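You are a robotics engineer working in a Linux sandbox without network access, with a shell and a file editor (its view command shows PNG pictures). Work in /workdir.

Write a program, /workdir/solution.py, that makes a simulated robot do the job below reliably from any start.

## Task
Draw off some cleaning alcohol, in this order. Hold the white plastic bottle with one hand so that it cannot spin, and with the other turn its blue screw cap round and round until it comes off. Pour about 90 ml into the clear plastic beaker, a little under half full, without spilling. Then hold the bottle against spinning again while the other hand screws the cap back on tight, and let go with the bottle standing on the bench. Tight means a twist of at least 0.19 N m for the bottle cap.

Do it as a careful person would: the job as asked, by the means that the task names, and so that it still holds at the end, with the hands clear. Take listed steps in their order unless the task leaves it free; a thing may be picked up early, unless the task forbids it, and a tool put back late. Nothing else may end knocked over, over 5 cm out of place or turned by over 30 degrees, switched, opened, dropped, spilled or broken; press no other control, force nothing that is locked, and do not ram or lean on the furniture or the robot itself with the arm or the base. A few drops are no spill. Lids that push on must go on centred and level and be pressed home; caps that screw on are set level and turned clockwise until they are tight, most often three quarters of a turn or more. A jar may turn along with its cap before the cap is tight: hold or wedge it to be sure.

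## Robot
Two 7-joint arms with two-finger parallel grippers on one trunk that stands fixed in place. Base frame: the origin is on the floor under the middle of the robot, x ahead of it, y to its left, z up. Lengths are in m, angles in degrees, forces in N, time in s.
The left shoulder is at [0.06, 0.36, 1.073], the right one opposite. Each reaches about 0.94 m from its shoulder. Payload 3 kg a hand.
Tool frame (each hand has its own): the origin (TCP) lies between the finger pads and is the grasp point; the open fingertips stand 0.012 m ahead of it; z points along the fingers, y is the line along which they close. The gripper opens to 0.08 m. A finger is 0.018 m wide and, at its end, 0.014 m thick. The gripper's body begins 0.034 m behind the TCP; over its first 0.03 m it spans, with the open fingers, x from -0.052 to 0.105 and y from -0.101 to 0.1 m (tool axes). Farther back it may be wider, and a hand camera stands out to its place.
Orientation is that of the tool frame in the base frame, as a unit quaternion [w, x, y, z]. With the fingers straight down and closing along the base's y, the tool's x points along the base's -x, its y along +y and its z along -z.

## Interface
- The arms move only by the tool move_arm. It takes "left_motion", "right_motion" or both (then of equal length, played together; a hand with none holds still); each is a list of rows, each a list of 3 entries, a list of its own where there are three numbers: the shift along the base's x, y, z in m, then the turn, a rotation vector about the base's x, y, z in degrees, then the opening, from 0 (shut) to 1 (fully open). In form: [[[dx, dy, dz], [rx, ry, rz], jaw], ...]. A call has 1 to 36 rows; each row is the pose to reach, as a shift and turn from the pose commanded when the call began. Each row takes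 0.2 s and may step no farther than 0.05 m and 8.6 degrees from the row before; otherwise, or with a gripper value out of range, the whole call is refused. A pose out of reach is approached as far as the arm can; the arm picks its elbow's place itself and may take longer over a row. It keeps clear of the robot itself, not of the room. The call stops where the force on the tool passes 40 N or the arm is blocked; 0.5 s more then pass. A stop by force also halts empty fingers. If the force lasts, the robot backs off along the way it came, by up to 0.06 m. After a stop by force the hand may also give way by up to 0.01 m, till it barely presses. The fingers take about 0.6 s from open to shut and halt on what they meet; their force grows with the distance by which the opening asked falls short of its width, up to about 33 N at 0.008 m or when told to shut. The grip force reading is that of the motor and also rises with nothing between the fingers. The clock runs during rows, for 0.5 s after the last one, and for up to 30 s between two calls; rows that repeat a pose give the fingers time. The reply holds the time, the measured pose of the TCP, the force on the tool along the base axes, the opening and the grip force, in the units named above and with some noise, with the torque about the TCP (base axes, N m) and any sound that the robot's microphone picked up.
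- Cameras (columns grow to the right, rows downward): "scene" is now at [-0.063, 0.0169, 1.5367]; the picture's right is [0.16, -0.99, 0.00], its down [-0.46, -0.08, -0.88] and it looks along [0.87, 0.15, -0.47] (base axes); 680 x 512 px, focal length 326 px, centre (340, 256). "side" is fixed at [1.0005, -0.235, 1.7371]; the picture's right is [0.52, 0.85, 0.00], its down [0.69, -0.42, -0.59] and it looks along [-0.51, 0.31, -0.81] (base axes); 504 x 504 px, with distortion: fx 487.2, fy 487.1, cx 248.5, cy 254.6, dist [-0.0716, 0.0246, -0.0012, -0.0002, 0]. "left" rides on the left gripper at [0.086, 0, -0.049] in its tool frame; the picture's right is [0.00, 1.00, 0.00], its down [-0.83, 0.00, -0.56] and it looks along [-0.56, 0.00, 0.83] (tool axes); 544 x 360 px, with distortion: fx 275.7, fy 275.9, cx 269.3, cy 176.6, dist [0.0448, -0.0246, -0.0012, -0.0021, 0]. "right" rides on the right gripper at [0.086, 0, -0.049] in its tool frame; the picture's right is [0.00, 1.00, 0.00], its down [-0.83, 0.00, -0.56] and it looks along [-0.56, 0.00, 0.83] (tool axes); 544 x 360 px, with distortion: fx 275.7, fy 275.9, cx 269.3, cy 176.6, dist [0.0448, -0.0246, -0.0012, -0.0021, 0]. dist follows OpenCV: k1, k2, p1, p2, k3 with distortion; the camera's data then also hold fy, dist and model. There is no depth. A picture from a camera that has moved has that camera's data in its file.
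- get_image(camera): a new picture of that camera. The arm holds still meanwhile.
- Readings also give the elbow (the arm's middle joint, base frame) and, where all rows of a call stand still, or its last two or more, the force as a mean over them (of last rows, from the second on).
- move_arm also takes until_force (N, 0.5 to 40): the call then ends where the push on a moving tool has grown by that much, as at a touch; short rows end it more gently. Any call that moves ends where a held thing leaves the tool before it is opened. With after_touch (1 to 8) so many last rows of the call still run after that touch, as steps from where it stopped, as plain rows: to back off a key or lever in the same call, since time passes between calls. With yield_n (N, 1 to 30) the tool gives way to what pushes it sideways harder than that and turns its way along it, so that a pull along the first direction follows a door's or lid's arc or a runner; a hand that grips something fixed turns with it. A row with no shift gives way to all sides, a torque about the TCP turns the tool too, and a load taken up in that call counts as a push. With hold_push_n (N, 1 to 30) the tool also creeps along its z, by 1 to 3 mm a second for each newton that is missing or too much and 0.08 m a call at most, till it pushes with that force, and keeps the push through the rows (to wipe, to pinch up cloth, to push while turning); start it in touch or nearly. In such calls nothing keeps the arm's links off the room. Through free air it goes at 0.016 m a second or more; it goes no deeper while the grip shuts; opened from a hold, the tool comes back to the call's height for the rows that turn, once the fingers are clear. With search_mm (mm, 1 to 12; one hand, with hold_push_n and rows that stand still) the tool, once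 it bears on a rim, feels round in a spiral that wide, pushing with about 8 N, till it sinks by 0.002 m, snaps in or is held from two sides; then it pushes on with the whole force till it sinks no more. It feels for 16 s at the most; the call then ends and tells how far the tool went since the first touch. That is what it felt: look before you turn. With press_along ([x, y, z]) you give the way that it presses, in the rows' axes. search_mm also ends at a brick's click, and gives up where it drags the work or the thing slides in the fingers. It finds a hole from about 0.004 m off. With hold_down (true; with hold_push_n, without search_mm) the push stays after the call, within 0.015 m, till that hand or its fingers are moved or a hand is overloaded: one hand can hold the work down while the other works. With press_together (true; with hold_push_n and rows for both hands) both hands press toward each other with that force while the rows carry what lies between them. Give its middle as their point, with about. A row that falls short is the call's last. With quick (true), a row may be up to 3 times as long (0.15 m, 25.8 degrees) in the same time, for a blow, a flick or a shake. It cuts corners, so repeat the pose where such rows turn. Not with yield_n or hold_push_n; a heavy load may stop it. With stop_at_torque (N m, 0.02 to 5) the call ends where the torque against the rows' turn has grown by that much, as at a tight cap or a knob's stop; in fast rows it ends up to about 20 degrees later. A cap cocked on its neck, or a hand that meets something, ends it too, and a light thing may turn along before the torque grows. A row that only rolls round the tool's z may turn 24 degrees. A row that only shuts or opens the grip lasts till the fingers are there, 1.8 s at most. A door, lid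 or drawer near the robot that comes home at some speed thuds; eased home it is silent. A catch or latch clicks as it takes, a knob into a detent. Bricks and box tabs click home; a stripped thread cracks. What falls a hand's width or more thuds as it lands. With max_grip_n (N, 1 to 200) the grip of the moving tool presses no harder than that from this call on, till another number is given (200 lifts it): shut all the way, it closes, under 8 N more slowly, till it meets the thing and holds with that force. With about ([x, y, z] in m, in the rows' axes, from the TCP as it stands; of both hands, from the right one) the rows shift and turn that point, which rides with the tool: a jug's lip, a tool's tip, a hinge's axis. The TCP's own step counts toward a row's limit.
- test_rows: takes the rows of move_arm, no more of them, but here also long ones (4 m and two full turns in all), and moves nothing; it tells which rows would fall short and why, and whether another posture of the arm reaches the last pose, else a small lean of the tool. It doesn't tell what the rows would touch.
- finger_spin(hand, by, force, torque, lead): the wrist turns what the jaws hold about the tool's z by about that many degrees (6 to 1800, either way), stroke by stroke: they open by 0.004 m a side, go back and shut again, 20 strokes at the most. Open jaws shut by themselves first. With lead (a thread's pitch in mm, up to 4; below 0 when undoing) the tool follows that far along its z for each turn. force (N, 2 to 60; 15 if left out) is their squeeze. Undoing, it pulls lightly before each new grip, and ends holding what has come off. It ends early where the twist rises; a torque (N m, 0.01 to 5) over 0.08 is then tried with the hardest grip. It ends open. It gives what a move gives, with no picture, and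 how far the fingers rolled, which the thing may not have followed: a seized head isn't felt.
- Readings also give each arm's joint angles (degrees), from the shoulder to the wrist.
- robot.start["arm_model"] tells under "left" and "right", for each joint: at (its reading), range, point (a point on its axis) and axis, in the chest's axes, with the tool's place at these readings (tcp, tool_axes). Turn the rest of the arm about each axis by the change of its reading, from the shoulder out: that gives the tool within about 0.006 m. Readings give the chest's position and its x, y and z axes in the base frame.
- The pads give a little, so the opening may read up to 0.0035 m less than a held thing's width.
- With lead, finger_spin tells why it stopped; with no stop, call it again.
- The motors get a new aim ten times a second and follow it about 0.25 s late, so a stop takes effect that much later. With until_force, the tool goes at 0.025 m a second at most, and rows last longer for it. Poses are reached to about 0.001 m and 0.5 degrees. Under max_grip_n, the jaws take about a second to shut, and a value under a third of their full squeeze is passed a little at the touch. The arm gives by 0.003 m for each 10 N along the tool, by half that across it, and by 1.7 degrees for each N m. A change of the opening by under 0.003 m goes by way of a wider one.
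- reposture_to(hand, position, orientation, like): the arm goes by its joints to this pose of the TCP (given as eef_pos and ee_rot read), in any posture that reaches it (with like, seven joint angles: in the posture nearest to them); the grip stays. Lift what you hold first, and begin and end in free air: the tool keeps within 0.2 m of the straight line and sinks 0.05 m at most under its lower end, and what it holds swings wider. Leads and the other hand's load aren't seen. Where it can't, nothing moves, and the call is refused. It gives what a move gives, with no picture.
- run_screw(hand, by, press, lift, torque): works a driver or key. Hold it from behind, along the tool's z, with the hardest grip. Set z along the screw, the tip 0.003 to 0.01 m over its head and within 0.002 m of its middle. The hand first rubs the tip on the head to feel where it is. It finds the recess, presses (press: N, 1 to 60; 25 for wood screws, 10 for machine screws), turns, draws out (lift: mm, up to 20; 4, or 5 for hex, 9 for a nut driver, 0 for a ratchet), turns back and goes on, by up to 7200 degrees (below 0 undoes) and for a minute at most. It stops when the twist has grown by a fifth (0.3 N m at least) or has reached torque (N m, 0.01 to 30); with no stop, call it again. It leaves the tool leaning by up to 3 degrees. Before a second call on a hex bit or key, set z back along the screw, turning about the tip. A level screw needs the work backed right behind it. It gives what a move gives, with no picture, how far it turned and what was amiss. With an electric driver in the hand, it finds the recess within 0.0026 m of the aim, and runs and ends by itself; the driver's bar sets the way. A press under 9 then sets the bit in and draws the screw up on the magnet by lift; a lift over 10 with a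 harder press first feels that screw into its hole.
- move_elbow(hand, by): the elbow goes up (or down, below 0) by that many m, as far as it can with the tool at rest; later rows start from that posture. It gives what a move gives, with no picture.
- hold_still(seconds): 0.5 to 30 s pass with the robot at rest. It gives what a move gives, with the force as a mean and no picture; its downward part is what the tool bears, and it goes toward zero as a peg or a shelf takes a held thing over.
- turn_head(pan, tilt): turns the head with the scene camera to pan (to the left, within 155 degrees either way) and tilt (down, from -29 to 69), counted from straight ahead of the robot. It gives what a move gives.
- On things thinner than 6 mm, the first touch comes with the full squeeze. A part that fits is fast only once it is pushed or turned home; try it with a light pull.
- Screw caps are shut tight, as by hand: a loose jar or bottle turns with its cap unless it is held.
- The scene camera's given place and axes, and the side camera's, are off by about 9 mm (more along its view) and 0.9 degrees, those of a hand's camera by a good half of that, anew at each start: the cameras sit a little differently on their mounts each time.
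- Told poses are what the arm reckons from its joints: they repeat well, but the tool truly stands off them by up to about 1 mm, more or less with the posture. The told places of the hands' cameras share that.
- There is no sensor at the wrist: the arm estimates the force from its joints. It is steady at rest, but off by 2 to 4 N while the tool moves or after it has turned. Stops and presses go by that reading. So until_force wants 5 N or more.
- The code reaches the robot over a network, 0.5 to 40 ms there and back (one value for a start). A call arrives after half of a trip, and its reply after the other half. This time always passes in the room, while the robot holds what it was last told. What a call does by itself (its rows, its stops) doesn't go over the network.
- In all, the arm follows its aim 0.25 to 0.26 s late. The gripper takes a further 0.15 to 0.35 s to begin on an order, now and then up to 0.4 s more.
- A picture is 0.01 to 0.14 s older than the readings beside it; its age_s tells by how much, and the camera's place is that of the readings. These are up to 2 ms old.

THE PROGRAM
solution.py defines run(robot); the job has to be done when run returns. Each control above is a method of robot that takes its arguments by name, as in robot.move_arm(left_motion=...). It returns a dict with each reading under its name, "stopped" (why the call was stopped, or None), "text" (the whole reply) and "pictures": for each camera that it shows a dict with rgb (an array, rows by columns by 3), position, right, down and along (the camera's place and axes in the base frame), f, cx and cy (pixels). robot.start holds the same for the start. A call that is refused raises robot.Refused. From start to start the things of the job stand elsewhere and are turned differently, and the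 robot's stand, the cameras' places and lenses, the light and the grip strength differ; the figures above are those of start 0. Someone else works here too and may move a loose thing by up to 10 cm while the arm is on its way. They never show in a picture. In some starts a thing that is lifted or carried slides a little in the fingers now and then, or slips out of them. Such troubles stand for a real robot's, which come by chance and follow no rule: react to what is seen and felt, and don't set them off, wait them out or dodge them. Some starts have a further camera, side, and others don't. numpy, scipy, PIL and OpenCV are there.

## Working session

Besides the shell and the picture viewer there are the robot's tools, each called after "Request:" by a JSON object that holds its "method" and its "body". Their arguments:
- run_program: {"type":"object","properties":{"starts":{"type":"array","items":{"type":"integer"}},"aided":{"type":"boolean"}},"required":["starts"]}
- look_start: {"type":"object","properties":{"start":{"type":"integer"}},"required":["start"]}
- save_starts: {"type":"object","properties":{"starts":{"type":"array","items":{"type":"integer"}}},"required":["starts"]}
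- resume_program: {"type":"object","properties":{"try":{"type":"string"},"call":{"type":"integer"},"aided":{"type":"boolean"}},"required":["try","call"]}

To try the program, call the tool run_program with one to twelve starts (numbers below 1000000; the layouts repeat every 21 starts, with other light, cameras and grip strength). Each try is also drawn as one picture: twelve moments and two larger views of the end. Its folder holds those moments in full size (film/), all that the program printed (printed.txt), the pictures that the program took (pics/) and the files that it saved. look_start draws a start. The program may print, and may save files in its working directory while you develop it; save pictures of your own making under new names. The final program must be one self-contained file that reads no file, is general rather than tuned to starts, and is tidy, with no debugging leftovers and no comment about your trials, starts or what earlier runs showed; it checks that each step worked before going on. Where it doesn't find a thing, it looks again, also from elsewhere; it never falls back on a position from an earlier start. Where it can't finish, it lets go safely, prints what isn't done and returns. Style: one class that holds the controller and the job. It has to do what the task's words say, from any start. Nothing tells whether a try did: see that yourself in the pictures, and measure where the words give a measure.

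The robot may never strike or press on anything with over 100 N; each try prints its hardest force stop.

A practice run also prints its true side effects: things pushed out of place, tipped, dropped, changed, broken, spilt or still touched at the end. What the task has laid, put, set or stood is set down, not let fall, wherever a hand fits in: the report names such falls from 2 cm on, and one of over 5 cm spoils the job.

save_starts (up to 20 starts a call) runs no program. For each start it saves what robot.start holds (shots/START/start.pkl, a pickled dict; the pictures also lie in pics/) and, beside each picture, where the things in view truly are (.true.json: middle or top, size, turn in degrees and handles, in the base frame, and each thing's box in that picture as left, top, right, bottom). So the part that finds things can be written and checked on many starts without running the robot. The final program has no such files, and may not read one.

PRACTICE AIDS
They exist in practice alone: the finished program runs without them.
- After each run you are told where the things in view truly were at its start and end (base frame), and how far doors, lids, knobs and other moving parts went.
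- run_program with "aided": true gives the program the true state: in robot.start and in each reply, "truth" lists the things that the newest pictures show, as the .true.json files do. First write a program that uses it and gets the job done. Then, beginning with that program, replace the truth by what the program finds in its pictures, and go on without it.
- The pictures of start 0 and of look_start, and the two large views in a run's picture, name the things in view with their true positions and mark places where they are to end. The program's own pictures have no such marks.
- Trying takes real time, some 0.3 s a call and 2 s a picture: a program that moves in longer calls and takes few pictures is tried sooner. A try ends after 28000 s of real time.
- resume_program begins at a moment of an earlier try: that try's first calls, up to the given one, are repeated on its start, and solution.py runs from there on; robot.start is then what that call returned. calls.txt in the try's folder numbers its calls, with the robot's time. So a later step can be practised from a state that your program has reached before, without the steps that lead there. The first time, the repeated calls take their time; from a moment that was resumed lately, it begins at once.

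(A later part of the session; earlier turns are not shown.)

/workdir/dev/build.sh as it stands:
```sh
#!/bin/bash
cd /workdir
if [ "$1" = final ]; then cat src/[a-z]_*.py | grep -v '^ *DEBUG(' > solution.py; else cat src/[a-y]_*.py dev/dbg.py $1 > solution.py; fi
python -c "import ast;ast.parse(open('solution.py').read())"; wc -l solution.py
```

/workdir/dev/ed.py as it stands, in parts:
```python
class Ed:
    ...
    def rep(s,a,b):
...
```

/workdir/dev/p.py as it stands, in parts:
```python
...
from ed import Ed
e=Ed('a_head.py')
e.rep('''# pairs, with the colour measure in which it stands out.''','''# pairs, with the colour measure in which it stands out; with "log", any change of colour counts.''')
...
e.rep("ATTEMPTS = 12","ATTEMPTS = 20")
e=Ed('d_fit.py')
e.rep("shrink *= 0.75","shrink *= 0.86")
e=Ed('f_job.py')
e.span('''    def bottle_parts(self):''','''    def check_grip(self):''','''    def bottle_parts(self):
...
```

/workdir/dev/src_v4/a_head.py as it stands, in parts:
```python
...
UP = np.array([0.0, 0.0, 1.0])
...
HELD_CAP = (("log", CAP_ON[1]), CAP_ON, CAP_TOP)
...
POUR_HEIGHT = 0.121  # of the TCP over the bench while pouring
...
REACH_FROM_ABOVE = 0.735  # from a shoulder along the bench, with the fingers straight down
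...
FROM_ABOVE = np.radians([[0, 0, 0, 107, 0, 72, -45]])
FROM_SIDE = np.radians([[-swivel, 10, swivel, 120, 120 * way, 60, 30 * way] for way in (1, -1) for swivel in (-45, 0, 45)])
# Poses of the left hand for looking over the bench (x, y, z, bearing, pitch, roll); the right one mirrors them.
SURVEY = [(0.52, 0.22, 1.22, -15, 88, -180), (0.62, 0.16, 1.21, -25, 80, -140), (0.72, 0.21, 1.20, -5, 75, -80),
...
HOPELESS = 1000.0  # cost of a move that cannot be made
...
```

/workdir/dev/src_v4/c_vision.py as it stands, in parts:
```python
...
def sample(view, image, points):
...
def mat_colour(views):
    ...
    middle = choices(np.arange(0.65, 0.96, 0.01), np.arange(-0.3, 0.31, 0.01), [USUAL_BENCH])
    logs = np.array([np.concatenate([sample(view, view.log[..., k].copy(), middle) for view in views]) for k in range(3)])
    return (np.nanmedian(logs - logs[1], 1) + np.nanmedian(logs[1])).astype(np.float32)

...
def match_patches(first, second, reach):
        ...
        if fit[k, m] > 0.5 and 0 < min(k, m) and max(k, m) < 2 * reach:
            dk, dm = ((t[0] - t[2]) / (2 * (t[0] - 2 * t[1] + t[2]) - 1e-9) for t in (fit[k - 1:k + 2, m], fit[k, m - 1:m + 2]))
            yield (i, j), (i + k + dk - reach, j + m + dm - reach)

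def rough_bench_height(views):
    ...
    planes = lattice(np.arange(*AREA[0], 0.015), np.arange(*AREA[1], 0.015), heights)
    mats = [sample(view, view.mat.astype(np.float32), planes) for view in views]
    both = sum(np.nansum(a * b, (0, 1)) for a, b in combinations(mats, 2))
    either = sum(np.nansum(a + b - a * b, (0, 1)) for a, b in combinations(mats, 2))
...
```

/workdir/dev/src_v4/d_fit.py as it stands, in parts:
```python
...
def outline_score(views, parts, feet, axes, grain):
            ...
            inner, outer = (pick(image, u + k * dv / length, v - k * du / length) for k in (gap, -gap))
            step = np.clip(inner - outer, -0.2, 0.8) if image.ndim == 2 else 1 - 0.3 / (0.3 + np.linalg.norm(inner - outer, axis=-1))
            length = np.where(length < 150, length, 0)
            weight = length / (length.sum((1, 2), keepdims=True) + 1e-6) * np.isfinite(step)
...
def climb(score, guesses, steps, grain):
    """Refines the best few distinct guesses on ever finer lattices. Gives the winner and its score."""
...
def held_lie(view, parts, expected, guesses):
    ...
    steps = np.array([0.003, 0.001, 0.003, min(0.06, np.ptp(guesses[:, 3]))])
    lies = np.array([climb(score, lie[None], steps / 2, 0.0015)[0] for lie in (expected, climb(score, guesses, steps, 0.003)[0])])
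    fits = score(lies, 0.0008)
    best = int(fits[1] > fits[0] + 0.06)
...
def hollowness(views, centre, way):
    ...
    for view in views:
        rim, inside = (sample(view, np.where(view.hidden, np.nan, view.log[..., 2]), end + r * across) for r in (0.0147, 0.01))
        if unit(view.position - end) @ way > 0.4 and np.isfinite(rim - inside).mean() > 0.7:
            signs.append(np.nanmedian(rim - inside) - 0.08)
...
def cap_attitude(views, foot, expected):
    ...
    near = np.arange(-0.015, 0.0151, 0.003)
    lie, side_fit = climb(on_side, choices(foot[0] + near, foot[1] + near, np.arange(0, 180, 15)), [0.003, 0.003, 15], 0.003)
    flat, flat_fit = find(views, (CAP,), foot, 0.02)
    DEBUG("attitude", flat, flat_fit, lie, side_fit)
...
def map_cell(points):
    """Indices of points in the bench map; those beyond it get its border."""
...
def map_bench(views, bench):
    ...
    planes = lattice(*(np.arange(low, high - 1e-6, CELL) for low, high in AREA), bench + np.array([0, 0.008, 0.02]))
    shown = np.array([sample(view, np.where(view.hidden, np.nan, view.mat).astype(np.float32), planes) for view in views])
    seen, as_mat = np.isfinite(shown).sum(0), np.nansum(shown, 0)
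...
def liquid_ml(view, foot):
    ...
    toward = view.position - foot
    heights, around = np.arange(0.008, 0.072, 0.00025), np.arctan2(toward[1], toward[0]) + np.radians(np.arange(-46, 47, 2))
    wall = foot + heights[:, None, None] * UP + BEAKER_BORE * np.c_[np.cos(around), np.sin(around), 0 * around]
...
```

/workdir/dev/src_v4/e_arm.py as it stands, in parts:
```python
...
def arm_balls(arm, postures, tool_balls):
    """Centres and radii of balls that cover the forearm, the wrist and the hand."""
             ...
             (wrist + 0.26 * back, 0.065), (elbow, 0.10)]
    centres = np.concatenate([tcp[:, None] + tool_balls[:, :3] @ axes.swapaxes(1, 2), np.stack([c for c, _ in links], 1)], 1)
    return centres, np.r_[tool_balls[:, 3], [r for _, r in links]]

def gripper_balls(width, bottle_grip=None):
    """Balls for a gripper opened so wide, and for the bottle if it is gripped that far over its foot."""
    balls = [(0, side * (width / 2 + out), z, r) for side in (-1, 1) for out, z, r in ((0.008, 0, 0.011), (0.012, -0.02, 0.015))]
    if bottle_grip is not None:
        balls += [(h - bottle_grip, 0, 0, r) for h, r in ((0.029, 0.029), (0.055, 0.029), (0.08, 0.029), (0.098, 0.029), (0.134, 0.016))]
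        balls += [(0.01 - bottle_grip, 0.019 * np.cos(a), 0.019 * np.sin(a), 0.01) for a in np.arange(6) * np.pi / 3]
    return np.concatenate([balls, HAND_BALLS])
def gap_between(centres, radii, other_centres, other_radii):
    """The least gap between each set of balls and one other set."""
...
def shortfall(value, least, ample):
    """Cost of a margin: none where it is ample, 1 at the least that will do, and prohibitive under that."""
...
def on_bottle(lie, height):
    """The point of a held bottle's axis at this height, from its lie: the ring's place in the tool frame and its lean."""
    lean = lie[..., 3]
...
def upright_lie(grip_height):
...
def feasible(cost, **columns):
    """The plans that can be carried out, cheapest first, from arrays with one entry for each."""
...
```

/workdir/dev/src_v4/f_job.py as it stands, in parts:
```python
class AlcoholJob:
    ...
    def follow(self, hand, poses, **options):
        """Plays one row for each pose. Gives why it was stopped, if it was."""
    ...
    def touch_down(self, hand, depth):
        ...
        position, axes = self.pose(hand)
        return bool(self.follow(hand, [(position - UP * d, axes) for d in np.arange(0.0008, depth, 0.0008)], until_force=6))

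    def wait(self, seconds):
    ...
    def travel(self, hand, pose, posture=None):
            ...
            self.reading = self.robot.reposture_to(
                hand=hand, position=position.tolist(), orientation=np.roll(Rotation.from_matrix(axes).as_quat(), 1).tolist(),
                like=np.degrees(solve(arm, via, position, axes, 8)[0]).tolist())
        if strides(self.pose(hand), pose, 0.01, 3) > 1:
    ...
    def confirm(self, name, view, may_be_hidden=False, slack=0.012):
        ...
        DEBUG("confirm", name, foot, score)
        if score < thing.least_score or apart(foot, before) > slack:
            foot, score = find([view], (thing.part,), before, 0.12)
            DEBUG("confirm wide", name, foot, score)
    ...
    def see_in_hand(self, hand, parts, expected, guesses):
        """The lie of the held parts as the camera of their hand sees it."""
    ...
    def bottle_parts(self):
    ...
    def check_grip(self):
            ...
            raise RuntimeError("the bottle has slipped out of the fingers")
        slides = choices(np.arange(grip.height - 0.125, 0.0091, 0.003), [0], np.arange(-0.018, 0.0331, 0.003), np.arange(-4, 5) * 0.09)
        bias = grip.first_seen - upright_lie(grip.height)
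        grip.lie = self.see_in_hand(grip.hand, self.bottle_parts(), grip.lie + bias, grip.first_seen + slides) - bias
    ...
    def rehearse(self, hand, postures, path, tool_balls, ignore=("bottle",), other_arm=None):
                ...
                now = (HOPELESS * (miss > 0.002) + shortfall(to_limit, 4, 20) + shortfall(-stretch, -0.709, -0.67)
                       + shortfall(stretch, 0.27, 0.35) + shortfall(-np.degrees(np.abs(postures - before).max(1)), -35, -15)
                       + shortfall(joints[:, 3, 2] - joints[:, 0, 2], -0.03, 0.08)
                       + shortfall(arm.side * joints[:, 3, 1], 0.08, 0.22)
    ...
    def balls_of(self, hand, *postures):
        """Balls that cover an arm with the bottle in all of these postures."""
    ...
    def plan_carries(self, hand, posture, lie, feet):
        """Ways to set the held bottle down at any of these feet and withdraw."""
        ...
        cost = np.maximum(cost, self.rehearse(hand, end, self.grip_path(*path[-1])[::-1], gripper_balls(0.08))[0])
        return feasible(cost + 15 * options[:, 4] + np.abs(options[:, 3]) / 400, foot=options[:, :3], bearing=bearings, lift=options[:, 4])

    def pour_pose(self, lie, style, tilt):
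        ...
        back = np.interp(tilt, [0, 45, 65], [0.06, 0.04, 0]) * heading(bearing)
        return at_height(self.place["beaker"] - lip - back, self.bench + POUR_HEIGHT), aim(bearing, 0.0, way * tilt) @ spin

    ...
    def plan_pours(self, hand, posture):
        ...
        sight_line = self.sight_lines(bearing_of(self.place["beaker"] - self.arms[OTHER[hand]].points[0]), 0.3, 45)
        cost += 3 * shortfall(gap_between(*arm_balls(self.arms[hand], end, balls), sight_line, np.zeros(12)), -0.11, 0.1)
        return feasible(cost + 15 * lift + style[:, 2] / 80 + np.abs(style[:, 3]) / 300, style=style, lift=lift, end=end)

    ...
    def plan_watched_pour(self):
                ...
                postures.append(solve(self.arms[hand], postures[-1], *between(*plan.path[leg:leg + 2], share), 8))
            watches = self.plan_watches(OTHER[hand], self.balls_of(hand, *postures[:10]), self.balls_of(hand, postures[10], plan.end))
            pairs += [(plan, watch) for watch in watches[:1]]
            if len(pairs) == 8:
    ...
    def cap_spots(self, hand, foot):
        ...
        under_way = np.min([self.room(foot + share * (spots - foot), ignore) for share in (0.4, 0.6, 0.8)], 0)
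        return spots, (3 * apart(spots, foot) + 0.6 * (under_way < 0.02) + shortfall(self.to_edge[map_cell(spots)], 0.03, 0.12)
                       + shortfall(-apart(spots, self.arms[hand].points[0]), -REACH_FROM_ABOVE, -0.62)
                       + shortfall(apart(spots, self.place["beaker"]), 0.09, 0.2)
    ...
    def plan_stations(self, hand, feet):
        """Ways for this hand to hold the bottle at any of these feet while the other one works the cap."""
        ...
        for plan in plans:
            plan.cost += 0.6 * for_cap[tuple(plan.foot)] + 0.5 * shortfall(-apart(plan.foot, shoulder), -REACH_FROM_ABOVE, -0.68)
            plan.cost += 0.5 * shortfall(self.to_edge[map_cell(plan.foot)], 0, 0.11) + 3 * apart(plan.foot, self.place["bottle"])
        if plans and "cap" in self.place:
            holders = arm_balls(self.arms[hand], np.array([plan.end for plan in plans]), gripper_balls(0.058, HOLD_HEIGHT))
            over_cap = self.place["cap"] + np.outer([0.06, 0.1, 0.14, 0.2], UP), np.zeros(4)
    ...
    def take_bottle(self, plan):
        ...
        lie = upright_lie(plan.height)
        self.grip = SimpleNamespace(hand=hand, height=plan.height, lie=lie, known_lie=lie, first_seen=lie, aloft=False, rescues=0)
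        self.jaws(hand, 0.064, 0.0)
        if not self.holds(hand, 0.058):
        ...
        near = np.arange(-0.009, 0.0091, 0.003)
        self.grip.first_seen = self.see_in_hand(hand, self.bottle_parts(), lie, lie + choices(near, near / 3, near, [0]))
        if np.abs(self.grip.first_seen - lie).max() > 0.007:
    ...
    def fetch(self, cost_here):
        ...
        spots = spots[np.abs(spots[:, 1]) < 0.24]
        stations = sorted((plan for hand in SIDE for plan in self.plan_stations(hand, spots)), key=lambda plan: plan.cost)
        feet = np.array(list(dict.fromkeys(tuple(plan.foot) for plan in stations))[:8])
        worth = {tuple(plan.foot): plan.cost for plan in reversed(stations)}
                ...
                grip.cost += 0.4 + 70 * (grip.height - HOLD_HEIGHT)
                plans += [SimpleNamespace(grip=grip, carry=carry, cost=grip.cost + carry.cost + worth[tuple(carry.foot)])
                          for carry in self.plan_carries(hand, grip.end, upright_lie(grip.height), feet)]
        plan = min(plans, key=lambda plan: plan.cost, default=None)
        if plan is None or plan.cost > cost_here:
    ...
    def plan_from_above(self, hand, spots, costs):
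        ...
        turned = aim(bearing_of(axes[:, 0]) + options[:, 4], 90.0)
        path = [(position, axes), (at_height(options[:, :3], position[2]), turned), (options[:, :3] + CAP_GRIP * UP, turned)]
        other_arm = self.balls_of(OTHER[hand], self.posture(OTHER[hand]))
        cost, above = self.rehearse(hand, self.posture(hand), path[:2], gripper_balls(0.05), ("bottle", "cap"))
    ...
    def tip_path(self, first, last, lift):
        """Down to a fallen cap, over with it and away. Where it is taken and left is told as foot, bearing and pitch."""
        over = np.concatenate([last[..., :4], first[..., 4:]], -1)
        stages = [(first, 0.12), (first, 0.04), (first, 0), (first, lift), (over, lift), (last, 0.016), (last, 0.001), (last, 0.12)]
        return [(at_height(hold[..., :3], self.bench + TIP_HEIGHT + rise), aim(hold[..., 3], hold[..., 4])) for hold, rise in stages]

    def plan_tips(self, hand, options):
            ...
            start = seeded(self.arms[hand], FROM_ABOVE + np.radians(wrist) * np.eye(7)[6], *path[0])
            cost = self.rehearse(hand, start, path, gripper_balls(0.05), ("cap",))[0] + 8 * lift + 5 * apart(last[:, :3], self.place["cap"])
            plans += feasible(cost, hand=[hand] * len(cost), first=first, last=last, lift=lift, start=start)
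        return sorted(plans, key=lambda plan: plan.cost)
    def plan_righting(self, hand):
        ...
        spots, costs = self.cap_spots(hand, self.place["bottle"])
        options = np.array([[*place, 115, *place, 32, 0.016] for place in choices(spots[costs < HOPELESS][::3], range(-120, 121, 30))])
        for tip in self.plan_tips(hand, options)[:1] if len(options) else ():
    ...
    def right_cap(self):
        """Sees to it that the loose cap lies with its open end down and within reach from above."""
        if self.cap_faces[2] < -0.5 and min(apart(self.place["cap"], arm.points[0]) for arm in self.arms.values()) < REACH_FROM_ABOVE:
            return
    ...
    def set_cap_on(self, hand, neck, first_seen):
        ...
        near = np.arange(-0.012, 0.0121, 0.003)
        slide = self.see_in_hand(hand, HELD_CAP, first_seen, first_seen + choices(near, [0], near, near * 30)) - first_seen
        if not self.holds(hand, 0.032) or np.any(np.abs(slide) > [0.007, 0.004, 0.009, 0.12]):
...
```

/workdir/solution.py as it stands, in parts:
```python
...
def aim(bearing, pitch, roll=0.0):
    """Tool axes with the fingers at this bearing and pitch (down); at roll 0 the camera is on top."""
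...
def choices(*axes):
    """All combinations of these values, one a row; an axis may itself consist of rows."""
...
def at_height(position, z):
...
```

```bash
cd /workdir && cat > dev/e30.py <<'E'
from ed import Ed
a=Ed('a_head.py')
a.rep("120 * way, 60, 30 * way] for way in (1, -1) for swivel","120 * way, 60, 30 * way]\n                        for way in (1, -1) for swivel")
c=Ed('c_vision.py')
c.rep("middle) for view in views]) for k in range(3)])","middle) for view in views])\n                     for k in range(3)])")
c.rep(" - 1e-9) for t in (fit"," - 1e-9)\n                      for t in (fit")
d=Ed('d_fit.py')
d.rep("            step = np.clip(inner - outer, -0.2, 0.8) if image.ndim == 2 else 1 - 0.3 / (0.3 + np.linalg.norm(inner - outer, axis=-1))\n",
"""            if colour == "log":
                step = 1 - 0.3 / (0.3 + np.linalg.norm(inner - outer, axis=-1))
            else:
                step = np.clip(inner - outer, -0.2, 0.8)
""")
d.rep("    lies = np.array([climb(score, lie[None], steps / 2, 0.0015)[0] for lie in (expected, climb(score, guesses, steps, 0.003)[0])])\n",
"""    elsewhere = climb(score, guesses, steps, 0.003)[0]
    lies = np.array([climb(score, lie[None], steps / 2, 0.0015)[0] for lie in (expected, elsewhere)])
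""")
d.rep("        rim, inside = (sample(view, np.where(view.hidden, np.nan, view.log[..., 2]), end + r * across) for r in (0.0147, 0.01))\n",
"""        blue = np.where(view.hidden, np.nan, view.log[..., 2])
        rim, inside = (sample(view, blue, end + r * across) for r in (0.0147, 0.01))
""")
d.rep("    lie, side_fit = climb(on_side, choices(foot[0] + near, foot[1] + near, np.arange(0, 180, 15)), [0.003, 0.003, 15], 0.003)\n",
"""    guesses = choices(foot[0] + near, foot[1] + near, np.arange(0, 180, 15))
    lie, side_fit = climb(on_side, guesses, [0.003, 0.003, 15], 0.003)
""")
d.rep("astype(np.float32), planes) for view in views])","astype(np.float32), planes)\n                      for view in views])")
d.rep("    heights, around = np.arange(0.008, 0.072, 0.00025), np.arctan2(","    heights = np.arange(0.008, 0.072, 0.00025)\n    around = np.arctan2(")
e=Ed('e_arm.py')
e.rep("    centres = np.concatenate([tcp[:, None] + tool_balls[:, :3] @ axes.swapaxes(1, 2), np.stack([c for c, _ in links], 1)], 1)\n",
"""    on_tool = tcp[:, None] + tool_balls[:, :3] @ axes.swapaxes(1, 2)
    centres = np.concatenate([on_tool, np.stack([c for c, _ in links], 1)], 1)
""")
e.rep("z, r) for side in (-1, 1) for out","z, r)\n             for side in (-1, 1) for out")
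e.rep("(h - bottle_grip, 0, 0, r) for h, r in","(h - bottle_grip, 0, 0, r)\n                  for h, r in")
e.rep("The point of a held bottle's axis at this height, from its lie: the ring's place in the tool frame and its lean.","A held bottle's axis at this height, from its lie: the ring's place in the tool frame and its lean.")
f=Ed('f_job.py')
f.rep("        return bool(self.follow(hand, [(position - UP * d, axes) for d in np.arange(0.0008, depth, 0.0008)], until_force=6))\n",
"""        poses = [(position - UP * d, axes) for d in np.arange(0.0008, depth, 0.0008)]
        return bool(self.follow(hand, poses, until_force=6))
""")
f.rep("position=position.tolist(), orientation=","position=position.tolist(),\n                orientation=")
f.rep("[0], np.arange(-0.018, 0.0331, 0.003), np.arange","[0],\n                         np.arange(-0.018, 0.0331, 0.003), np.arange")
f.rep("+ shortfall(stretch, 0.27, 0.35) + shortfall(","+ shortfall(stretch, 0.27, 0.35)\n                       + shortfall(")
f.rep("        return feasible(cost + 15 * options[:, 4] + np.abs(options[:, 3]) / 400, foot","        cost += 15 * options[:, 4] + np.abs(options[:, 3]) / 400\n        return feasible(cost, foot")
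f.rep("""        return at_height(self.place["beaker"] - lip - back, self.bench + POUR_HEIGHT), aim(""","""        position = at_height(self.place["beaker"] - lip - back, self.bench + POUR_HEIGHT)
        return position, aim(""")
f.rep("        cost += 3 * shortfall(gap_between(*arm_balls(self.arms[hand], end, balls), sight_line, np.zeros(12)), -0.11, 0.1)\n        return feasible(cost + 15 * lift + style[:, 2] / 80 + np.abs(style[:, 3]) / 300, style",
"""        off_sight_line = gap_between(*arm_balls(self.arms[hand], end, balls), sight_line, np.zeros(12))
        cost += 3 * shortfall(off_sight_line, -0.11, 0.1) + 15 * lift + style[:, 2] / 80 + np.abs(style[:, 3]) / 300
        return feasible(cost, style""")
f.rep("self.balls_of(hand, *postures[:10]), self.balls_of(","self.balls_of(hand, *postures[:10]),\n                                        self.balls_of(")
f.rep("0.6 * (under_way < 0.02) + shortfall(","0.6 * (under_way < 0.02)\n                       + shortfall(")
f.rep("""0.6 * for_cap[tuple(plan.foot)] + 0.5 * shortfall(-apart(plan.foot, shoulder), -REACH_FROM_ABOVE, -0.68)
            plan.cost += 0.5 * shortfall(self.to_edge[map_cell(plan.foot)], 0, 0.11) + 3 * apart(plan.foot, self.place["bottle"])
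""","""0.6 * for_cap[tuple(plan.foot)] + 3 * apart(plan.foot, self.place["bottle"])
            plan.cost += 0.5 * shortfall(-apart(plan.foot, shoulder), -REACH_FROM_ABOVE, -0.68)
            plan.cost += 0.5 * shortfall(self.to_edge[map_cell(plan.foot)], 0, 0.11)
""")
f.rep("            holders = arm_balls(self.arms[hand], np.array([plan.end for plan in plans]), gripper","            postures = np.array([plan.end for plan in plans])\n            holders = arm_balls(self.arms[hand], postures, gripper")
f.rep("first_seen=lie, aloft=False","first_seen=lie,\n                                    aloft=False")
f.rep("        self.grip.first_seen = self.see_in_hand(hand, self.bottle_parts(), lie, lie + choices(near, near / 3, near, [0]))","        guesses = lie + choices(near, near / 3, near, [0])\n        self.grip.first_seen = self.see_in_hand(hand, self.bottle_parts(), lie, guesses)")
f.rep("self.plan_stations(hand, spots)), key=","self.plan_stations(hand, spots)),\n                          key=")
f.rep("""                plans += [SimpleNamespace(grip=grip, carry=carry, cost=grip.cost + carry.cost + worth[tuple(carry.foot)])
                          for carry in self.plan_carries(hand, grip.end, upright_lie(grip.height), feet)]
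""","""                for carry in self.plan_carries(hand, grip.end, upright_lie(grip.height), feet):
                    cost = grip.cost + carry.cost + worth[tuple(carry.foot)]
                    plans.append(SimpleNamespace(grip=grip, carry=carry, cost=cost))
""")
f.rep("position[2]), turned), (options","position[2]), turned),\n                (options")
f.rep("Down to a fallen cap, over with it and away. Where it is taken and left is told as foot, bearing and pitch.","Down to a fallen cap, over with it and away. It is taken and left at a foot, bearing and pitch each.")
f.rep("(first, lift), (over, lift), (last, 0.016)","(first, lift),\n                  (over, lift), (last, 0.016)")
f.rep("hold[..., 4])) for hold, rise","hold[..., 4]))\n                for hold, rise")
f.rep("""("cap",))[0] + 8 * lift""","""("cap",))[0]\n            cost += 8 * lift""")
f.rep("        options = np.array([[*place, 115, *place, 32, 0.016] for place in choices(spots[costs < HOPELESS][::3], range(-120, 121, 30))])",
"        places = choices(spots[costs < HOPELESS][::3], range(-120, 121, 30))\n        options = np.array([[*place, 115, *place, 32, 0.016] for place in places])")
f.rep("""        if self.cap_faces[2] < -0.5 and min(apart(self.place["cap"], arm.points[0]) for arm in self.arms.values()) < REACH_FROM_ABOVE:""",
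"""        nearest = min(apart(self.place["cap"], arm.points[0]) for arm in self.arms.values())
        if self.cap_faces[2] < -0.5 and nearest < REACH_FROM_ABOVE:""")
f.rep("        slide = self.see_in_hand(hand, HELD_CAP, first_seen, first_seen + choices(near, [0], near, near * 30)) - first_seen",
"        guesses = first_seen + choices(near, [0], near, near * 30)\n        slide = self.see_in_hand(hand, HELD_CAP, first_seen, guesses) - first_seen")
f.rep("""        if score < thing.least_score or apart(foot, before) > slack:
""","""        glimpsed = may_be_hidden and score > thing.least_score / 2 and apart(foot, before) < 0.003
        if not glimpsed and (score < thing.least_score or apart(foot, before) > slack):
""")
E
cd dev && python e30.py && cd .. && dev/build.sh final && awk 'length>120' solution.py; python dev/unused.py; grep -n "DEBUG\|open(\|pickle\|truth" solution.py; grep -n "#" solution.py | grep -iv "^[0-9]*: *# ---" | grep -i "start\|trial\|run\b\|tried\|earlier"; sed -n 1,60p dev/fake.py
```

```text
1435 solution.py
unused ['__init__']
attrs {'haze', 'white'}
exec(open('/workdir/dev/off.py').read())
class Fake:
    class Refused(Exception): pass
    def __init__(s,st):
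        s.start=st; s.arm={h:make_arm(st,h) for h in SIDE}; s.q={h:np.radians([st[h+'_joint angles']]) for h in SIDE}; s.t=0; s.n=0
    def out(s,stop=None):
        o={'stopped':stop}; s.n+=1
        for h in SIDE:
            p,R=forward(s.arm[h],s.q[h])[:2]
            o[h+'_eef_pos']=p[0]; o[h+'_ee_rot']=np.roll(Rotation.from_matrix(R[0]).as_quat(),1); o[h+'_joint angles']=np.degrees(s.q[h][0]); o[h+'_gripper_width']=0.08
        return o
    def move_arm(s,left_motion=None,right_motion=None,**kw):
        h='left' if left_motion else 'right'; p,R=forward(s.arm[h],s.q[h])[:2]; lp,lr=np.zeros(3),np.eye(3)
        for d,r,j in left_motion or right_motion:
            M=Rotation.from_rotvec(r,degrees=True).as_matrix()
            if np.linalg.norm(d-lp)>0.05 or np.degrees(np.linalg.norm(turn_between(lr,M)))>(8.6 if np.linalg.norm(d-lp)>1e-6 else 24): raise s.Refused('row')
            lp,lr=np.array(d),M
            s.q[h]=solve(s.arm[h],s.q[h],p+d,M@R,5); s.t+=0.2
        s.t+=0.5
        return s.out('touch' if 'until_force' in kw else None)
    def reposture_to(s,hand,position,orientation,like):
        q=solve(s.arm[hand],np.radians([like]),np.array(position),Rotation.from_quat(np.roll(orientation,-1)).as_matrix(),10)
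        qs=s.q[hand]+(q-s.q[hand])*np.linspace(0,1,12)[:,None]; c,r=arm_balls(s.arm[hand],qs,gripper_balls(.08))
        low=(c[...,2]-r)[c[...,0]>0.5].min(initial=9)-0.902; oc,orr=arm_balls(s.arm[OTHER[hand]],s.q[OTHER[hand]],HAND_BALLS)
        g=gap_between(c,r,oc[0],orr).min()
        if low<0.175 or g<0.02: DEBUG('  !repost',hand,round(low,3),round(g,3),np.degrees(s.q[hand][0]).round(),np.degrees(q[0]).round())
        s.q[hand]=q; s.t+=3; return s.out()
    def hold_still(s,seconds): s.t+=seconds; return s.out()
    def finger_spin(s,hand,by,**kw):
        s.q[hand][0,6]=np.radians(np.random.uniform(-195,100)); s.t+=25; return s.out('it has come off' if by<0 else 'torque asked')
class J(AlcoholJob):
    def holds(s,*a): return True
    def look(s,h): s.pics+=1
    def confirm(s,*a,**k): pass
    def check_seat(s,v): pass
    def confirm_cap(s,h): pass
    def see_in_hand(s,h,parts,e,g): s.pics+=1; return upright_lie(s.grip.height) if len(parts)>3 else CAP_LIE
    def poured_ml(s,h):
        s.pics+=1; s.most_seen_ml=max(s.most_seen_ml,(np.degrees(np.arccos(s.pose(s.grip.hand)[1][2,0]))-82.3)*9.7); return s.most_seen_ml
def fmt(x):
    if isinstance(x,SimpleNamespace): return ' '.join(f"{k}={np.degrees(v).round().astype(int).tolist() if k=='end' else np.round(v,2 if k in('cost','foot','position') else 3 if k in('lift','height') else 0) if not isinstance(v,str) else v}" for k,v in vars(x).items() if k not in('axes','start','path'))
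    return round(float(x),2) if isinstance(x,float) else x
def DEBUG(*a):
    if a[0] not in('sight','tilt','level','on neck'): print('  ',*map(fmt,a))
find=lambda views,parts,foot,*a,**k:(foot,0.5)
without=lambda *a:None
def setup(run):
    st=pickle.load(open('shots/'+str(int(run.split('start')[1])%21)+'/start.pkl','rb')); j=J(Fake(st)); j.pics=0
    if os.path.exists(run+'/map.pkl'):
        j.bench,(b,k),top,hs=pickle.load(open(run+'/map.pkl','rb')); j.place={'bottle':b,'beaker':k}
        j.to_edge = CELL * (ndimage.distance_transform_edt(top) - ndimage.distance_transform_edt(~top))
        j.to_clutter = {h: CELL * ndimage.distance_transform_edt(hs < h) for h in (FLAT, TALL)}
    j.to_pour=True
    return j
np.random.seed(1)
if __name__=='__main__':
  for run in sorted(glob.glob('runs/015_*')):
    if len(sys.argv)>1 and run.split('start')[1] not in sys.argv[1:]: continue
    j=setup(run); print(run,j.place); t=time.time()
    try: j.uncap(); j.pour(); j.recap(); j.clear_hands()
```

```bash
cd /workdir && ls -d runs/015_* | head -3; timeout 500 python dev/fake.py 0 3 2>&1 | tail -20 | cut -c1-200; dev/build.sh final; md5sum solution.py
```

```text
runs/015_start0
runs/015_start1
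runs/015_start11
runs/015_start0 {'bottle': array([0.61 , 0.189, 0.902]), 'beaker': array([ 0.828, -0.106,  0.902])}
   take cost=2.69 hand=right foot=[0.61 0.19 0.9 ] bearing=-0.0 height=0.062 end=[27, 49, 36, 95, -134, 82, -48]
   cap spot [0.675 0.4   0.902] 0.66
   pour cost=2.43 style=[-18.  -1.  35. -30.] lift=0.018 end=[10, 28, 7, 97, -83, 32, -175] watch 1.67 [0.784 0.075 1.059] [-26.  25.  37.  92.  69.  59.  73.]
   take cost=0.23 hand=right foot=[0.61 0.19 0.9 ] bearing=-0.0 height=0.062 end=[27, 49, 36, 95, -134, 82, -48]
   cpu 26 sim 312 calls 121 pics 61
runs/015_start3 {'bottle': array([0.797, 0.237, 0.901]), 'beaker': array([ 0.91 , -0.097,  0.901])}
   fetch 1000.0 5.24 cost=0.27 foot=[0.73 0.2  0.9 ] bearing=21.0 lift=0.018
   take cost=1.52 hand=left foot=[0.8  0.24 0.9 ] bearing=21.0 height=0.078 end=[16, 33, 1, 107, -135, 59, -28]
   take cost=3.2 hand=right foot=[0.73 0.2  0.9 ] bearing=70.0 height=0.062 end=[15, 60, 34, 69, 111, 35, 30]
   cap spot [0.7   0.375 0.901] 0.71
   take cost=2.76 hand=right foot=[0.73 0.2  0.9 ] bearing=10.0 height=0.062 end=[44, 55, 2, 71, -131, 49, -39]
   pour cost=2.67 style=[-19.  -1.  20.   0.] lift=0.042 end=[30, 45, -22, 78, -87, 26, -161] watch 2.15 [0.844 0.123 1.1  ] [-19.  37.  34.  75.  62.  56.  80.]
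   take cost=0.39 hand=right foot=[0.73 0.2  0.9 ] bearing=70.0 height=0.062 end=[15, 60, 34, 69, 111, 35, 30]
   cpu 39 sim 417 calls 168 pics 74
1435 solution.py
5a917c444081ddf076695274915df51a  solution.py
```

Request:
{"method": "run_program", "body": {"starts": [155,156,157,158,159,160,161,162,163,164,165,166]}}

```text
start 155: the program ran to its end; ended at 481 s after 241 calls; force stops 0; side effects: none; picture: runs/030_start155/film.png
truly, at the start (base frame, m): isopropanol bottle middle [0.855, 0.182, 0.976], turned 58.0 degrees; plastic beaker middle [0.726, 0.107, 0.942], turned -161.0 degrees; parts scale tare button middle [0.712, -0.305, 0.921], slid to -0.0 (shut 0.0, open 0.002); bottle cap middle [0.855, 0.182, 1.045], turned 58.0 degrees; parts scale middle [0.798, -0.25, 0.911], turned -90.0 degrees
truly, at the end (base frame, m): isopropanol bottle middle [0.679, 0.225, 0.976], turned 58.0 degrees; plastic beaker middle [0.726, 0.107, 0.942], turned -161.0 degrees; bottle cap middle [0.679, 0.225, 1.046], turned -125.0 degrees
truly, parts that move: parts scale tare button slides from 0 (shut) to 2 (open) mm: -0 at the start, -0 to -0 on the way, -0 at the end; left rework bench drawer slides from 0 (shut) to 415 (open) mm: 0 at the start, 0 to 0 on the way, 0 at the end
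Done: about 92 ml are in the beaker and the cap is tight.

start 156: the program ran to its end; ended at 472 s after 253 calls; force stops 0; side effects: none; picture: runs/030_start156/film.png
truly, at the start (base frame, m): isopropanol bottle middle [0.78, -0.095, 0.976], turned 65.0 degrees; plastic beaker middle [0.885, -0.022, 0.942], turned 14.0 degrees; parts scale tare button middle [0.712, -0.355, 0.921], slid to -0.0 (shut 0.0, open 0.002); bottle cap middle [0.78, -0.095, 1.045], turned 65.0 degrees
truly, at the end (base frame, m): isopropanol bottle middle [0.679, 0.024, 0.976], turned 72.0 degrees; plastic beaker middle [0.885, -0.022, 0.942], turned 14.0 degrees; parts scale tare button middle [0.712, -0.355, 0.921], slid to -0.0 (shut 0.0, open 0.002)
truly, parts that move: parts scale tare button slides from 0 (shut) to 2 (open) mm: -0 at the start, -0 to -0 on the way, -0 at the end; left rework bench drawer slides from 0 (shut) to 415 (open) mm: 0 at the start, 0 to 0 on the way, 0 at the end
Done: about 90 ml are in the beaker and the cap is tight.

start 157: the program ran to its end; ended at 494 s after 255 calls; force stops 0; side effects: none; picture: runs/030_start157/film.png
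truly, at the start (base frame, m): isopropanol bottle middle [0.831, 0.019, 0.976], turned 49.0 degrees; plastic beaker middle [0.781, -0.1, 0.942], turned 123.0 degrees; bottle cap middle [0.831, 0.019, 1.045], turned 49.0 degrees; parts scale tare button middle [0.762, -0.305, 0.921], slid to -0.0 (shut 0.0, open 0.002)
truly, at the end (base frame, m): isopropanol bottle middle [0.728, 0.149, 0.976], turned 47.0 degrees; plastic beaker middle [0.781, -0.1, 0.942], turned 123.0 degrees; bottle cap middle [0.728, 0.149, 1.046], turned -137.0 degrees
truly, parts that move: parts scale tare button slides from 0 (shut) to 2 (open) mm: -0 at the start, -0 to -0 on the way, -0 at the end; left rework bench drawer slides from 0 (shut) to 415 (open) mm: 0 at the start, 0 to 0 on the way, 0 at the end; right rework bench drawer slides from 0 (shut) to 415 (open) mm: 0 at the start, 0 to 0 on the way, 0 at the end
Done: about 92 ml are in the beaker and the cap is tight.

start 158: the program ran to its end; ended at 500 s after 252 calls; force stops 0; side effects: none; picture: runs/030_start158/film.png
truly, at the start (base frame, m): isopropanol bottle middle [0.859, -0.056, 0.976], turned 147.0 degrees; plastic beaker middle [0.734, 0.038, 0.942], turned 136.0 degrees; parts scale tare button middle [0.662, -0.255, 0.921], slid to -0.0 (shut 0.0, open 0.002); parts scale middle [0.748, -0.2, 0.911], turned -90.0 degrees; bottle cap middle [0.859, -0.056, 1.045], turned 147.0 degrees; brass spacer middle [0.771, -0.4, 0.906], turned 15.0 degrees
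truly, at the end (base frame, m): isopropanol bottle middle [0.625, -0.002, 0.976], turned 140.0 degrees; plastic beaker middle [0.734, 0.038, 0.942], turned 136.0 degrees; parts scale tare button middle [0.662, -0.255, 0.921], slid to -0.0 (shut 0.0, open 0.002)
truly, parts that move: parts scale tare button slides from 0 (shut) to 2 (open) mm: -0 at the start, -0 to -0 on the way, -0 at the end; left rework bench drawer slides from 0 (shut) to 415 (open) mm: 0 at the start, 0 to 0 on the way, 0 at the end; right rework bench drawer slides from 0 (shut) to 415 (open) mm: 0 at the start, 0 to 0 on the way, 0 at the end
Done: about 95 ml are in the beaker and the cap is tight.

start 159: the program ran to its end; ended at 1359 s after 819 calls; force stops 0; side effects: ipa bottle tipped; picture: runs/030_start159/film.png
truly, at the start (base frame, m): isopropanol bottle middle [0.657, 0.022, 0.976], turned -172.0 degrees; plastic beaker middle [0.634, -0.181, 0.942], turned -112.0 degrees; parts scale tare button middle [0.712, -0.305, 0.921], slid to -0.0 (shut 0.0, open 0.002); bottle cap middle [0.657, 0.022, 1.045], turned -172.0 degrees; parts scale middle [0.798, -0.25, 0.911], turned -90.0 degrees; brass spacer middle [0.821, -0.45, 0.906], turned 15.0 degrees
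truly, at the end (base frame, m): isopropanol bottle middle [0.572, -0.022, 0.029], turned -102.0 degrees; plastic beaker middle [0.634, -0.181, 0.942], turned -113.0 degrees
truly, parts that move: parts scale tare button slides from 0 (shut) to 2 (open) mm: -0 at the start, -0 to -0 on the way, -0 at the end; left rework bench drawer slides from 0 (shut) to 415 (open) mm: 0 at the start, 0 to 0 on the way, 0 at the end; right rework bench drawer slides from 0 (shut) to 415 (open) mm: 0 at the start, 0 to 0 on the way, 0 at the end
Setback: the left hand didn't get there (stopped in row 22 (left hand): the held thing left the tool; the commanded pose is now the measured one)
Setback: the bottle is no longer seen where it was
Setback: the bottle isn't seen standing on the bench
Setback: the bottle isn't seen standing on the bench
Setback: the bottle isn't seen standing on the bench
Setback: the bottle isn't seen standing on the bench
Setback: the bottle isn't seen standing on the bench
Setback: the bottle isn't seen standing on the bench
Setback: the bottle isn't seen standing on the bench
Setback: the bottle isn't seen standing on the bench
Setback: the bottle isn't seen standing on the bench
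Setback: the bottle isn't seen standing on the bench
Setback: the bottle isn't seen standing on the bench
Setback: the bottle isn't seen standing on the bench
Setback: the bottle isn't seen standing on the bench
Setback: the bottle isn't seen standing on the bench
Setback: the bottle isn't seen standing on the bench
Setback: the bottle isn't seen standing on the bench
Setback: the bottle isn't seen standing on the bench
Setback: the bottle isn't seen standing on the bench
Not done: screwing the cap back on tight

start 160: the program ran to its end; ended at 443 s after 217 calls; force stops 0; side effects: none; picture: runs/030_start160/film.png
truly, at the start (base frame, m): isopropanol bottle middle [0.715, -0.032, 0.976], turned -116.0 degrees; plastic beaker middle [0.746, 0.117, 0.942], turned -105.0 degrees; bottle cap middle [0.715, -0.032, 1.045], turned -116.0 degrees; parts scale tare button middle [0.712, -0.305, 0.921], slid to -0.0 (shut 0.0, open 0.002); parts scale middle [0.798, -0.25, 0.911], turned -90.0 degrees
truly, at the end (base frame, m): isopropanol bottle middle [0.716, -0.031, 0.976], turned -115.0 degrees; plastic beaker middle [0.746, 0.117, 0.942], turned -105.0 degrees
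truly, parts that move: parts scale tare button slides from 0 (shut) to 2 (open) mm: -0 at the start, -0 to -0 on the way, -0 at the end; left rework bench drawer slides from 0 (shut) to 415 (open) mm: 0 at the start, 0 to 0 on the way, 0 at the end; right rework bench drawer slides from 0 (shut) to 415 (open) mm: 0 at the start, 0 to 0 on the way, 0 at the end
Done: about 89 ml are in the beaker and the cap is tight.

start 161: the program ran to its end; ended at 472 s after 231 calls; force stops 0; side effects: none; picture: runs/030_start161/film.png
truly, at the start (base frame, m): isopropanol bottle middle [0.664, 0.297, 0.976], turned -141.0 degrees; plastic beaker middle [0.797, -0.107, 0.942], turned -139.0 degrees; bottle cap middle [0.664, 0.297, 1.045], turned -141.0 degrees; parts scale tare button middle [0.662, -0.305, 0.921], slid to -0.0 (shut 0.0, open 0.002); parts scale middle [0.748, -0.25, 0.911], turned -90.0 degrees
truly, at the end (base frame, m): isopropanol bottle middle [0.661, 0.3, 0.976], turned -143.0 degrees; plastic beaker middle [0.797, -0.107, 0.942], turned -139.0 degrees; bottle cap middle [0.661, 0.3, 1.046], turned -158.0 degrees; parts scale tare button middle [0.662, -0.305, 0.921], slid to -0.0 (shut 0.0, open 0.002)
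truly, parts that move: parts scale tare button slides from 0 (shut) to 2 (open) mm: -0 at the start, -0 to -0 on the way, -0 at the end; left rework bench drawer slides from 0 (shut) to 415 (open) mm: 0 at the start, 0 to 0 on the way, 0 at the end
Done: about 93 ml are in the beaker and the cap is tight.

start 162: the program ran to its end; ended at 456 s after 228 calls; force stops 0; side effects: none; picture: runs/030_start162/film.png
truly, at the start (base frame, m): isopropanol bottle middle [0.629, 0.296, 0.976], turned -132.0 degrees; plastic beaker middle [0.835, -0.03, 0.942], turned 6.0 degrees; bottle cap middle [0.629, 0.296, 1.045], turned -132.0 degrees
truly, at the end (base frame, m): isopropanol bottle middle [0.629, 0.294, 0.976], turned -137.0 degrees; plastic beaker middle [0.835, -0.03, 0.942], turned 6.0 degrees; bottle cap middle [0.629, 0.294, 1.046], turned 8.0 degrees
truly, parts that move: left rework bench drawer slides from 0 (shut) to 415 (open) mm: 0 at the start, 0 to 0 on the way, 0 at the end; parts scale tare button slides from 0 (shut) to 2 (open) mm: -0 at the start, -0 to -0 on the way, -0 at the end; right rework bench drawer slides from 0 (shut) to 415 (open) mm: 0 at the start, 0 to 0 on the way, 0 at the end
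Done: about 91 ml are in the beaker and the cap is tight.

start 163: the program ran to its end; ended at 499 s after 256 calls; force stops 0; side effects: none; picture: runs/030_start163/film.png
truly, at the start (base frame, m): isopropanol bottle middle [0.776, -0.051, 0.976], turned -49.0 degrees; plastic beaker middle [0.955, -0.205, 0.942], turned -179.0 degrees; bottle cap middle [0.776, -0.051, 1.045], turned -49.0 degrees; parts scale tare button middle [0.662, -0.305, 0.921], slid to -0.0 (shut 0.0, open 0.002); parts scale middle [0.748, -0.25, 0.911], turned -90.0 degrees
truly, at the end (base frame, m): isopropanol bottle middle [0.653, 0.001, 0.976], turned -44.0 degrees; plastic beaker middle [0.955, -0.205, 0.942], turned -179.0 degrees; parts scale tare button middle [0.662, -0.305, 0.921], slid to -0.0 (shut 0.0, open 0.002)
truly, parts that move: parts scale tare button slides from 0 (shut) to 2 (open) mm: -0 at the start, -0 to -0 on the way, -0 at the end; left rework bench drawer slides from 0 (shut) to 415 (open) mm: 0 at the start, 0 to 0 on the way, 0 at the end; right rework bench drawer slides from 0 (shut) to 415 (open) mm: 0 at the start, 0 to 0 on the way, 0 at the end
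Done: about 89 ml are in the beaker and the cap is tight.

start 164: the program ran to its end; ended at 490 s after 251 calls; force stops 0; side effects: none; picture: runs/030_start164/film.png
truly, at the start (base frame, m): isopropanol bottle middle [0.878, 0.113, 0.976], turned -80.0 degrees; plastic beaker middle [0.768, -0.042, 0.942], turned 98.0 degrees; bottle cap middle [0.878, 0.113, 1.045], turned -80.0 degrees
truly, at the end (base frame, m): isopropanol bottle middle [0.73, 0.175, 0.976], turned -81.0 degrees; plastic beaker middle [0.768, -0.042, 0.942], turned 98.0 degrees; bottle cap middle [0.73, 0.175, 1.046], turned 95.0 degrees
truly, parts that move: left rework bench drawer slides from 0 (shut) to 415 (open) mm: 0 at the start, 0 to 0 on the way, 0 at the end; parts scale tare button slides from 0 (shut) to 2 (open) mm: -0 at the start, -0 to -0 on the way, -0 at the end
Done: about 89 ml are in the beaker and the cap is tight.

start 165: the program ran to its end; ended at 498 s after 259 calls; force stops 0; side effects: none; picture: runs/030_start165/film.png
truly, at the start (base frame, m): isopropanol bottle middle [0.792, 0.237, 0.976], turned 49.0 degrees; plastic beaker middle [0.79, -0.065, 0.942], turned -11.0 degrees; bottle cap middle [0.792, 0.237, 1.045], turned 49.0 degrees; parts scale tare button middle [0.712, -0.305, 0.921], slid to -0.0 (shut 0.0, open 0.002); parts scale middle [0.798, -0.25, 0.911], turned -90.0 degrees
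truly, at the end (base frame, m): isopropanol bottle middle [0.702, 0.176, 0.976], turned 46.0 degrees; plastic beaker middle [0.79, -0.065, 0.942], turned -11.0 degrees; bottle cap middle [0.702, 0.176, 1.046], turned -142.0 degrees
truly, parts that move: parts scale tare button slides from 0 (shut) to 2 (open) mm: -0 at the start, -0 to -0 on the way, -0 at the end; left rework bench drawer slides from 0 (shut) to 415 (open) mm: 0 at the start, 0 to 0 on the way, 0 at the end
Done: about 90 ml are in the beaker and the cap is tight.

start 166: the program ran to its end; ended at 1367 s after 797 calls; force stops 0; side effects: none; picture: runs/030_start166/film.png
truly, at the start (base frame, m): isopropanol bottle middle [0.724, 0.234, 0.976], turned 9.0 degrees; plastic beaker middle [0.682, 0.055, 0.942], turned -77.0 degrees; bottle cap middle [0.724, 0.234, 1.045], turned 9.0 degrees; parts scale tare button middle [0.712, -0.255, 0.921], slid to -0.0 (shut 0.0, open 0.002)
truly, at the end (base frame, m): isopropanol bottle middle [0.547, 0.18, 0.074], turned 6.0 degrees; plastic beaker middle [0.682, 0.055, 0.942], turned -77.0 degrees; bottle cap middle [0.7, 0.45, 0.91], turned -124.0 degrees
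truly, parts that move: parts scale tare button slides from 0 (shut) to 2 (open) mm: -0 at the start, -0 to -0 on the way, -0 at the end; left rework bench drawer slides from 0 (shut) to 415 (open) mm: 0 at the start, 0 to 0 on the way, 0 at the end
Setback: the bottle is no longer seen where it was
Setback: the bottle is no longer seen where it was
Setback: the bottle is no longer seen where it was
Setback: the bottle isn't seen standing on the bench
Setback: the bottle isn't seen standing on the bench
Setback: the bottle isn't seen standing on the bench
Setback: the bottle isn't seen standing on the bench
Setback: the bottle isn't seen standing on the bench
Setback: the bottle isn't seen standing on the bench
Setback: the bottle isn't seen standing on the bench
Setback: the bottle isn't seen standing on the bench
Setback: the bottle isn't seen standing on the bench
Setback: the bottle isn't seen standing on the bench
Setback: the bottle isn't seen standing on the bench
Setback: the bottle isn't seen standing on the bench
Setback: the bottle isn't seen standing on the bench
Setback: the bottle isn't seen standing on the bench
Setback: the bottle isn't seen standing on the bench
Setback: the bottle isn't seen standing on the bench
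Setback: the bottle isn't seen standing on the bench
Not done: screwing the cap back on tight
```

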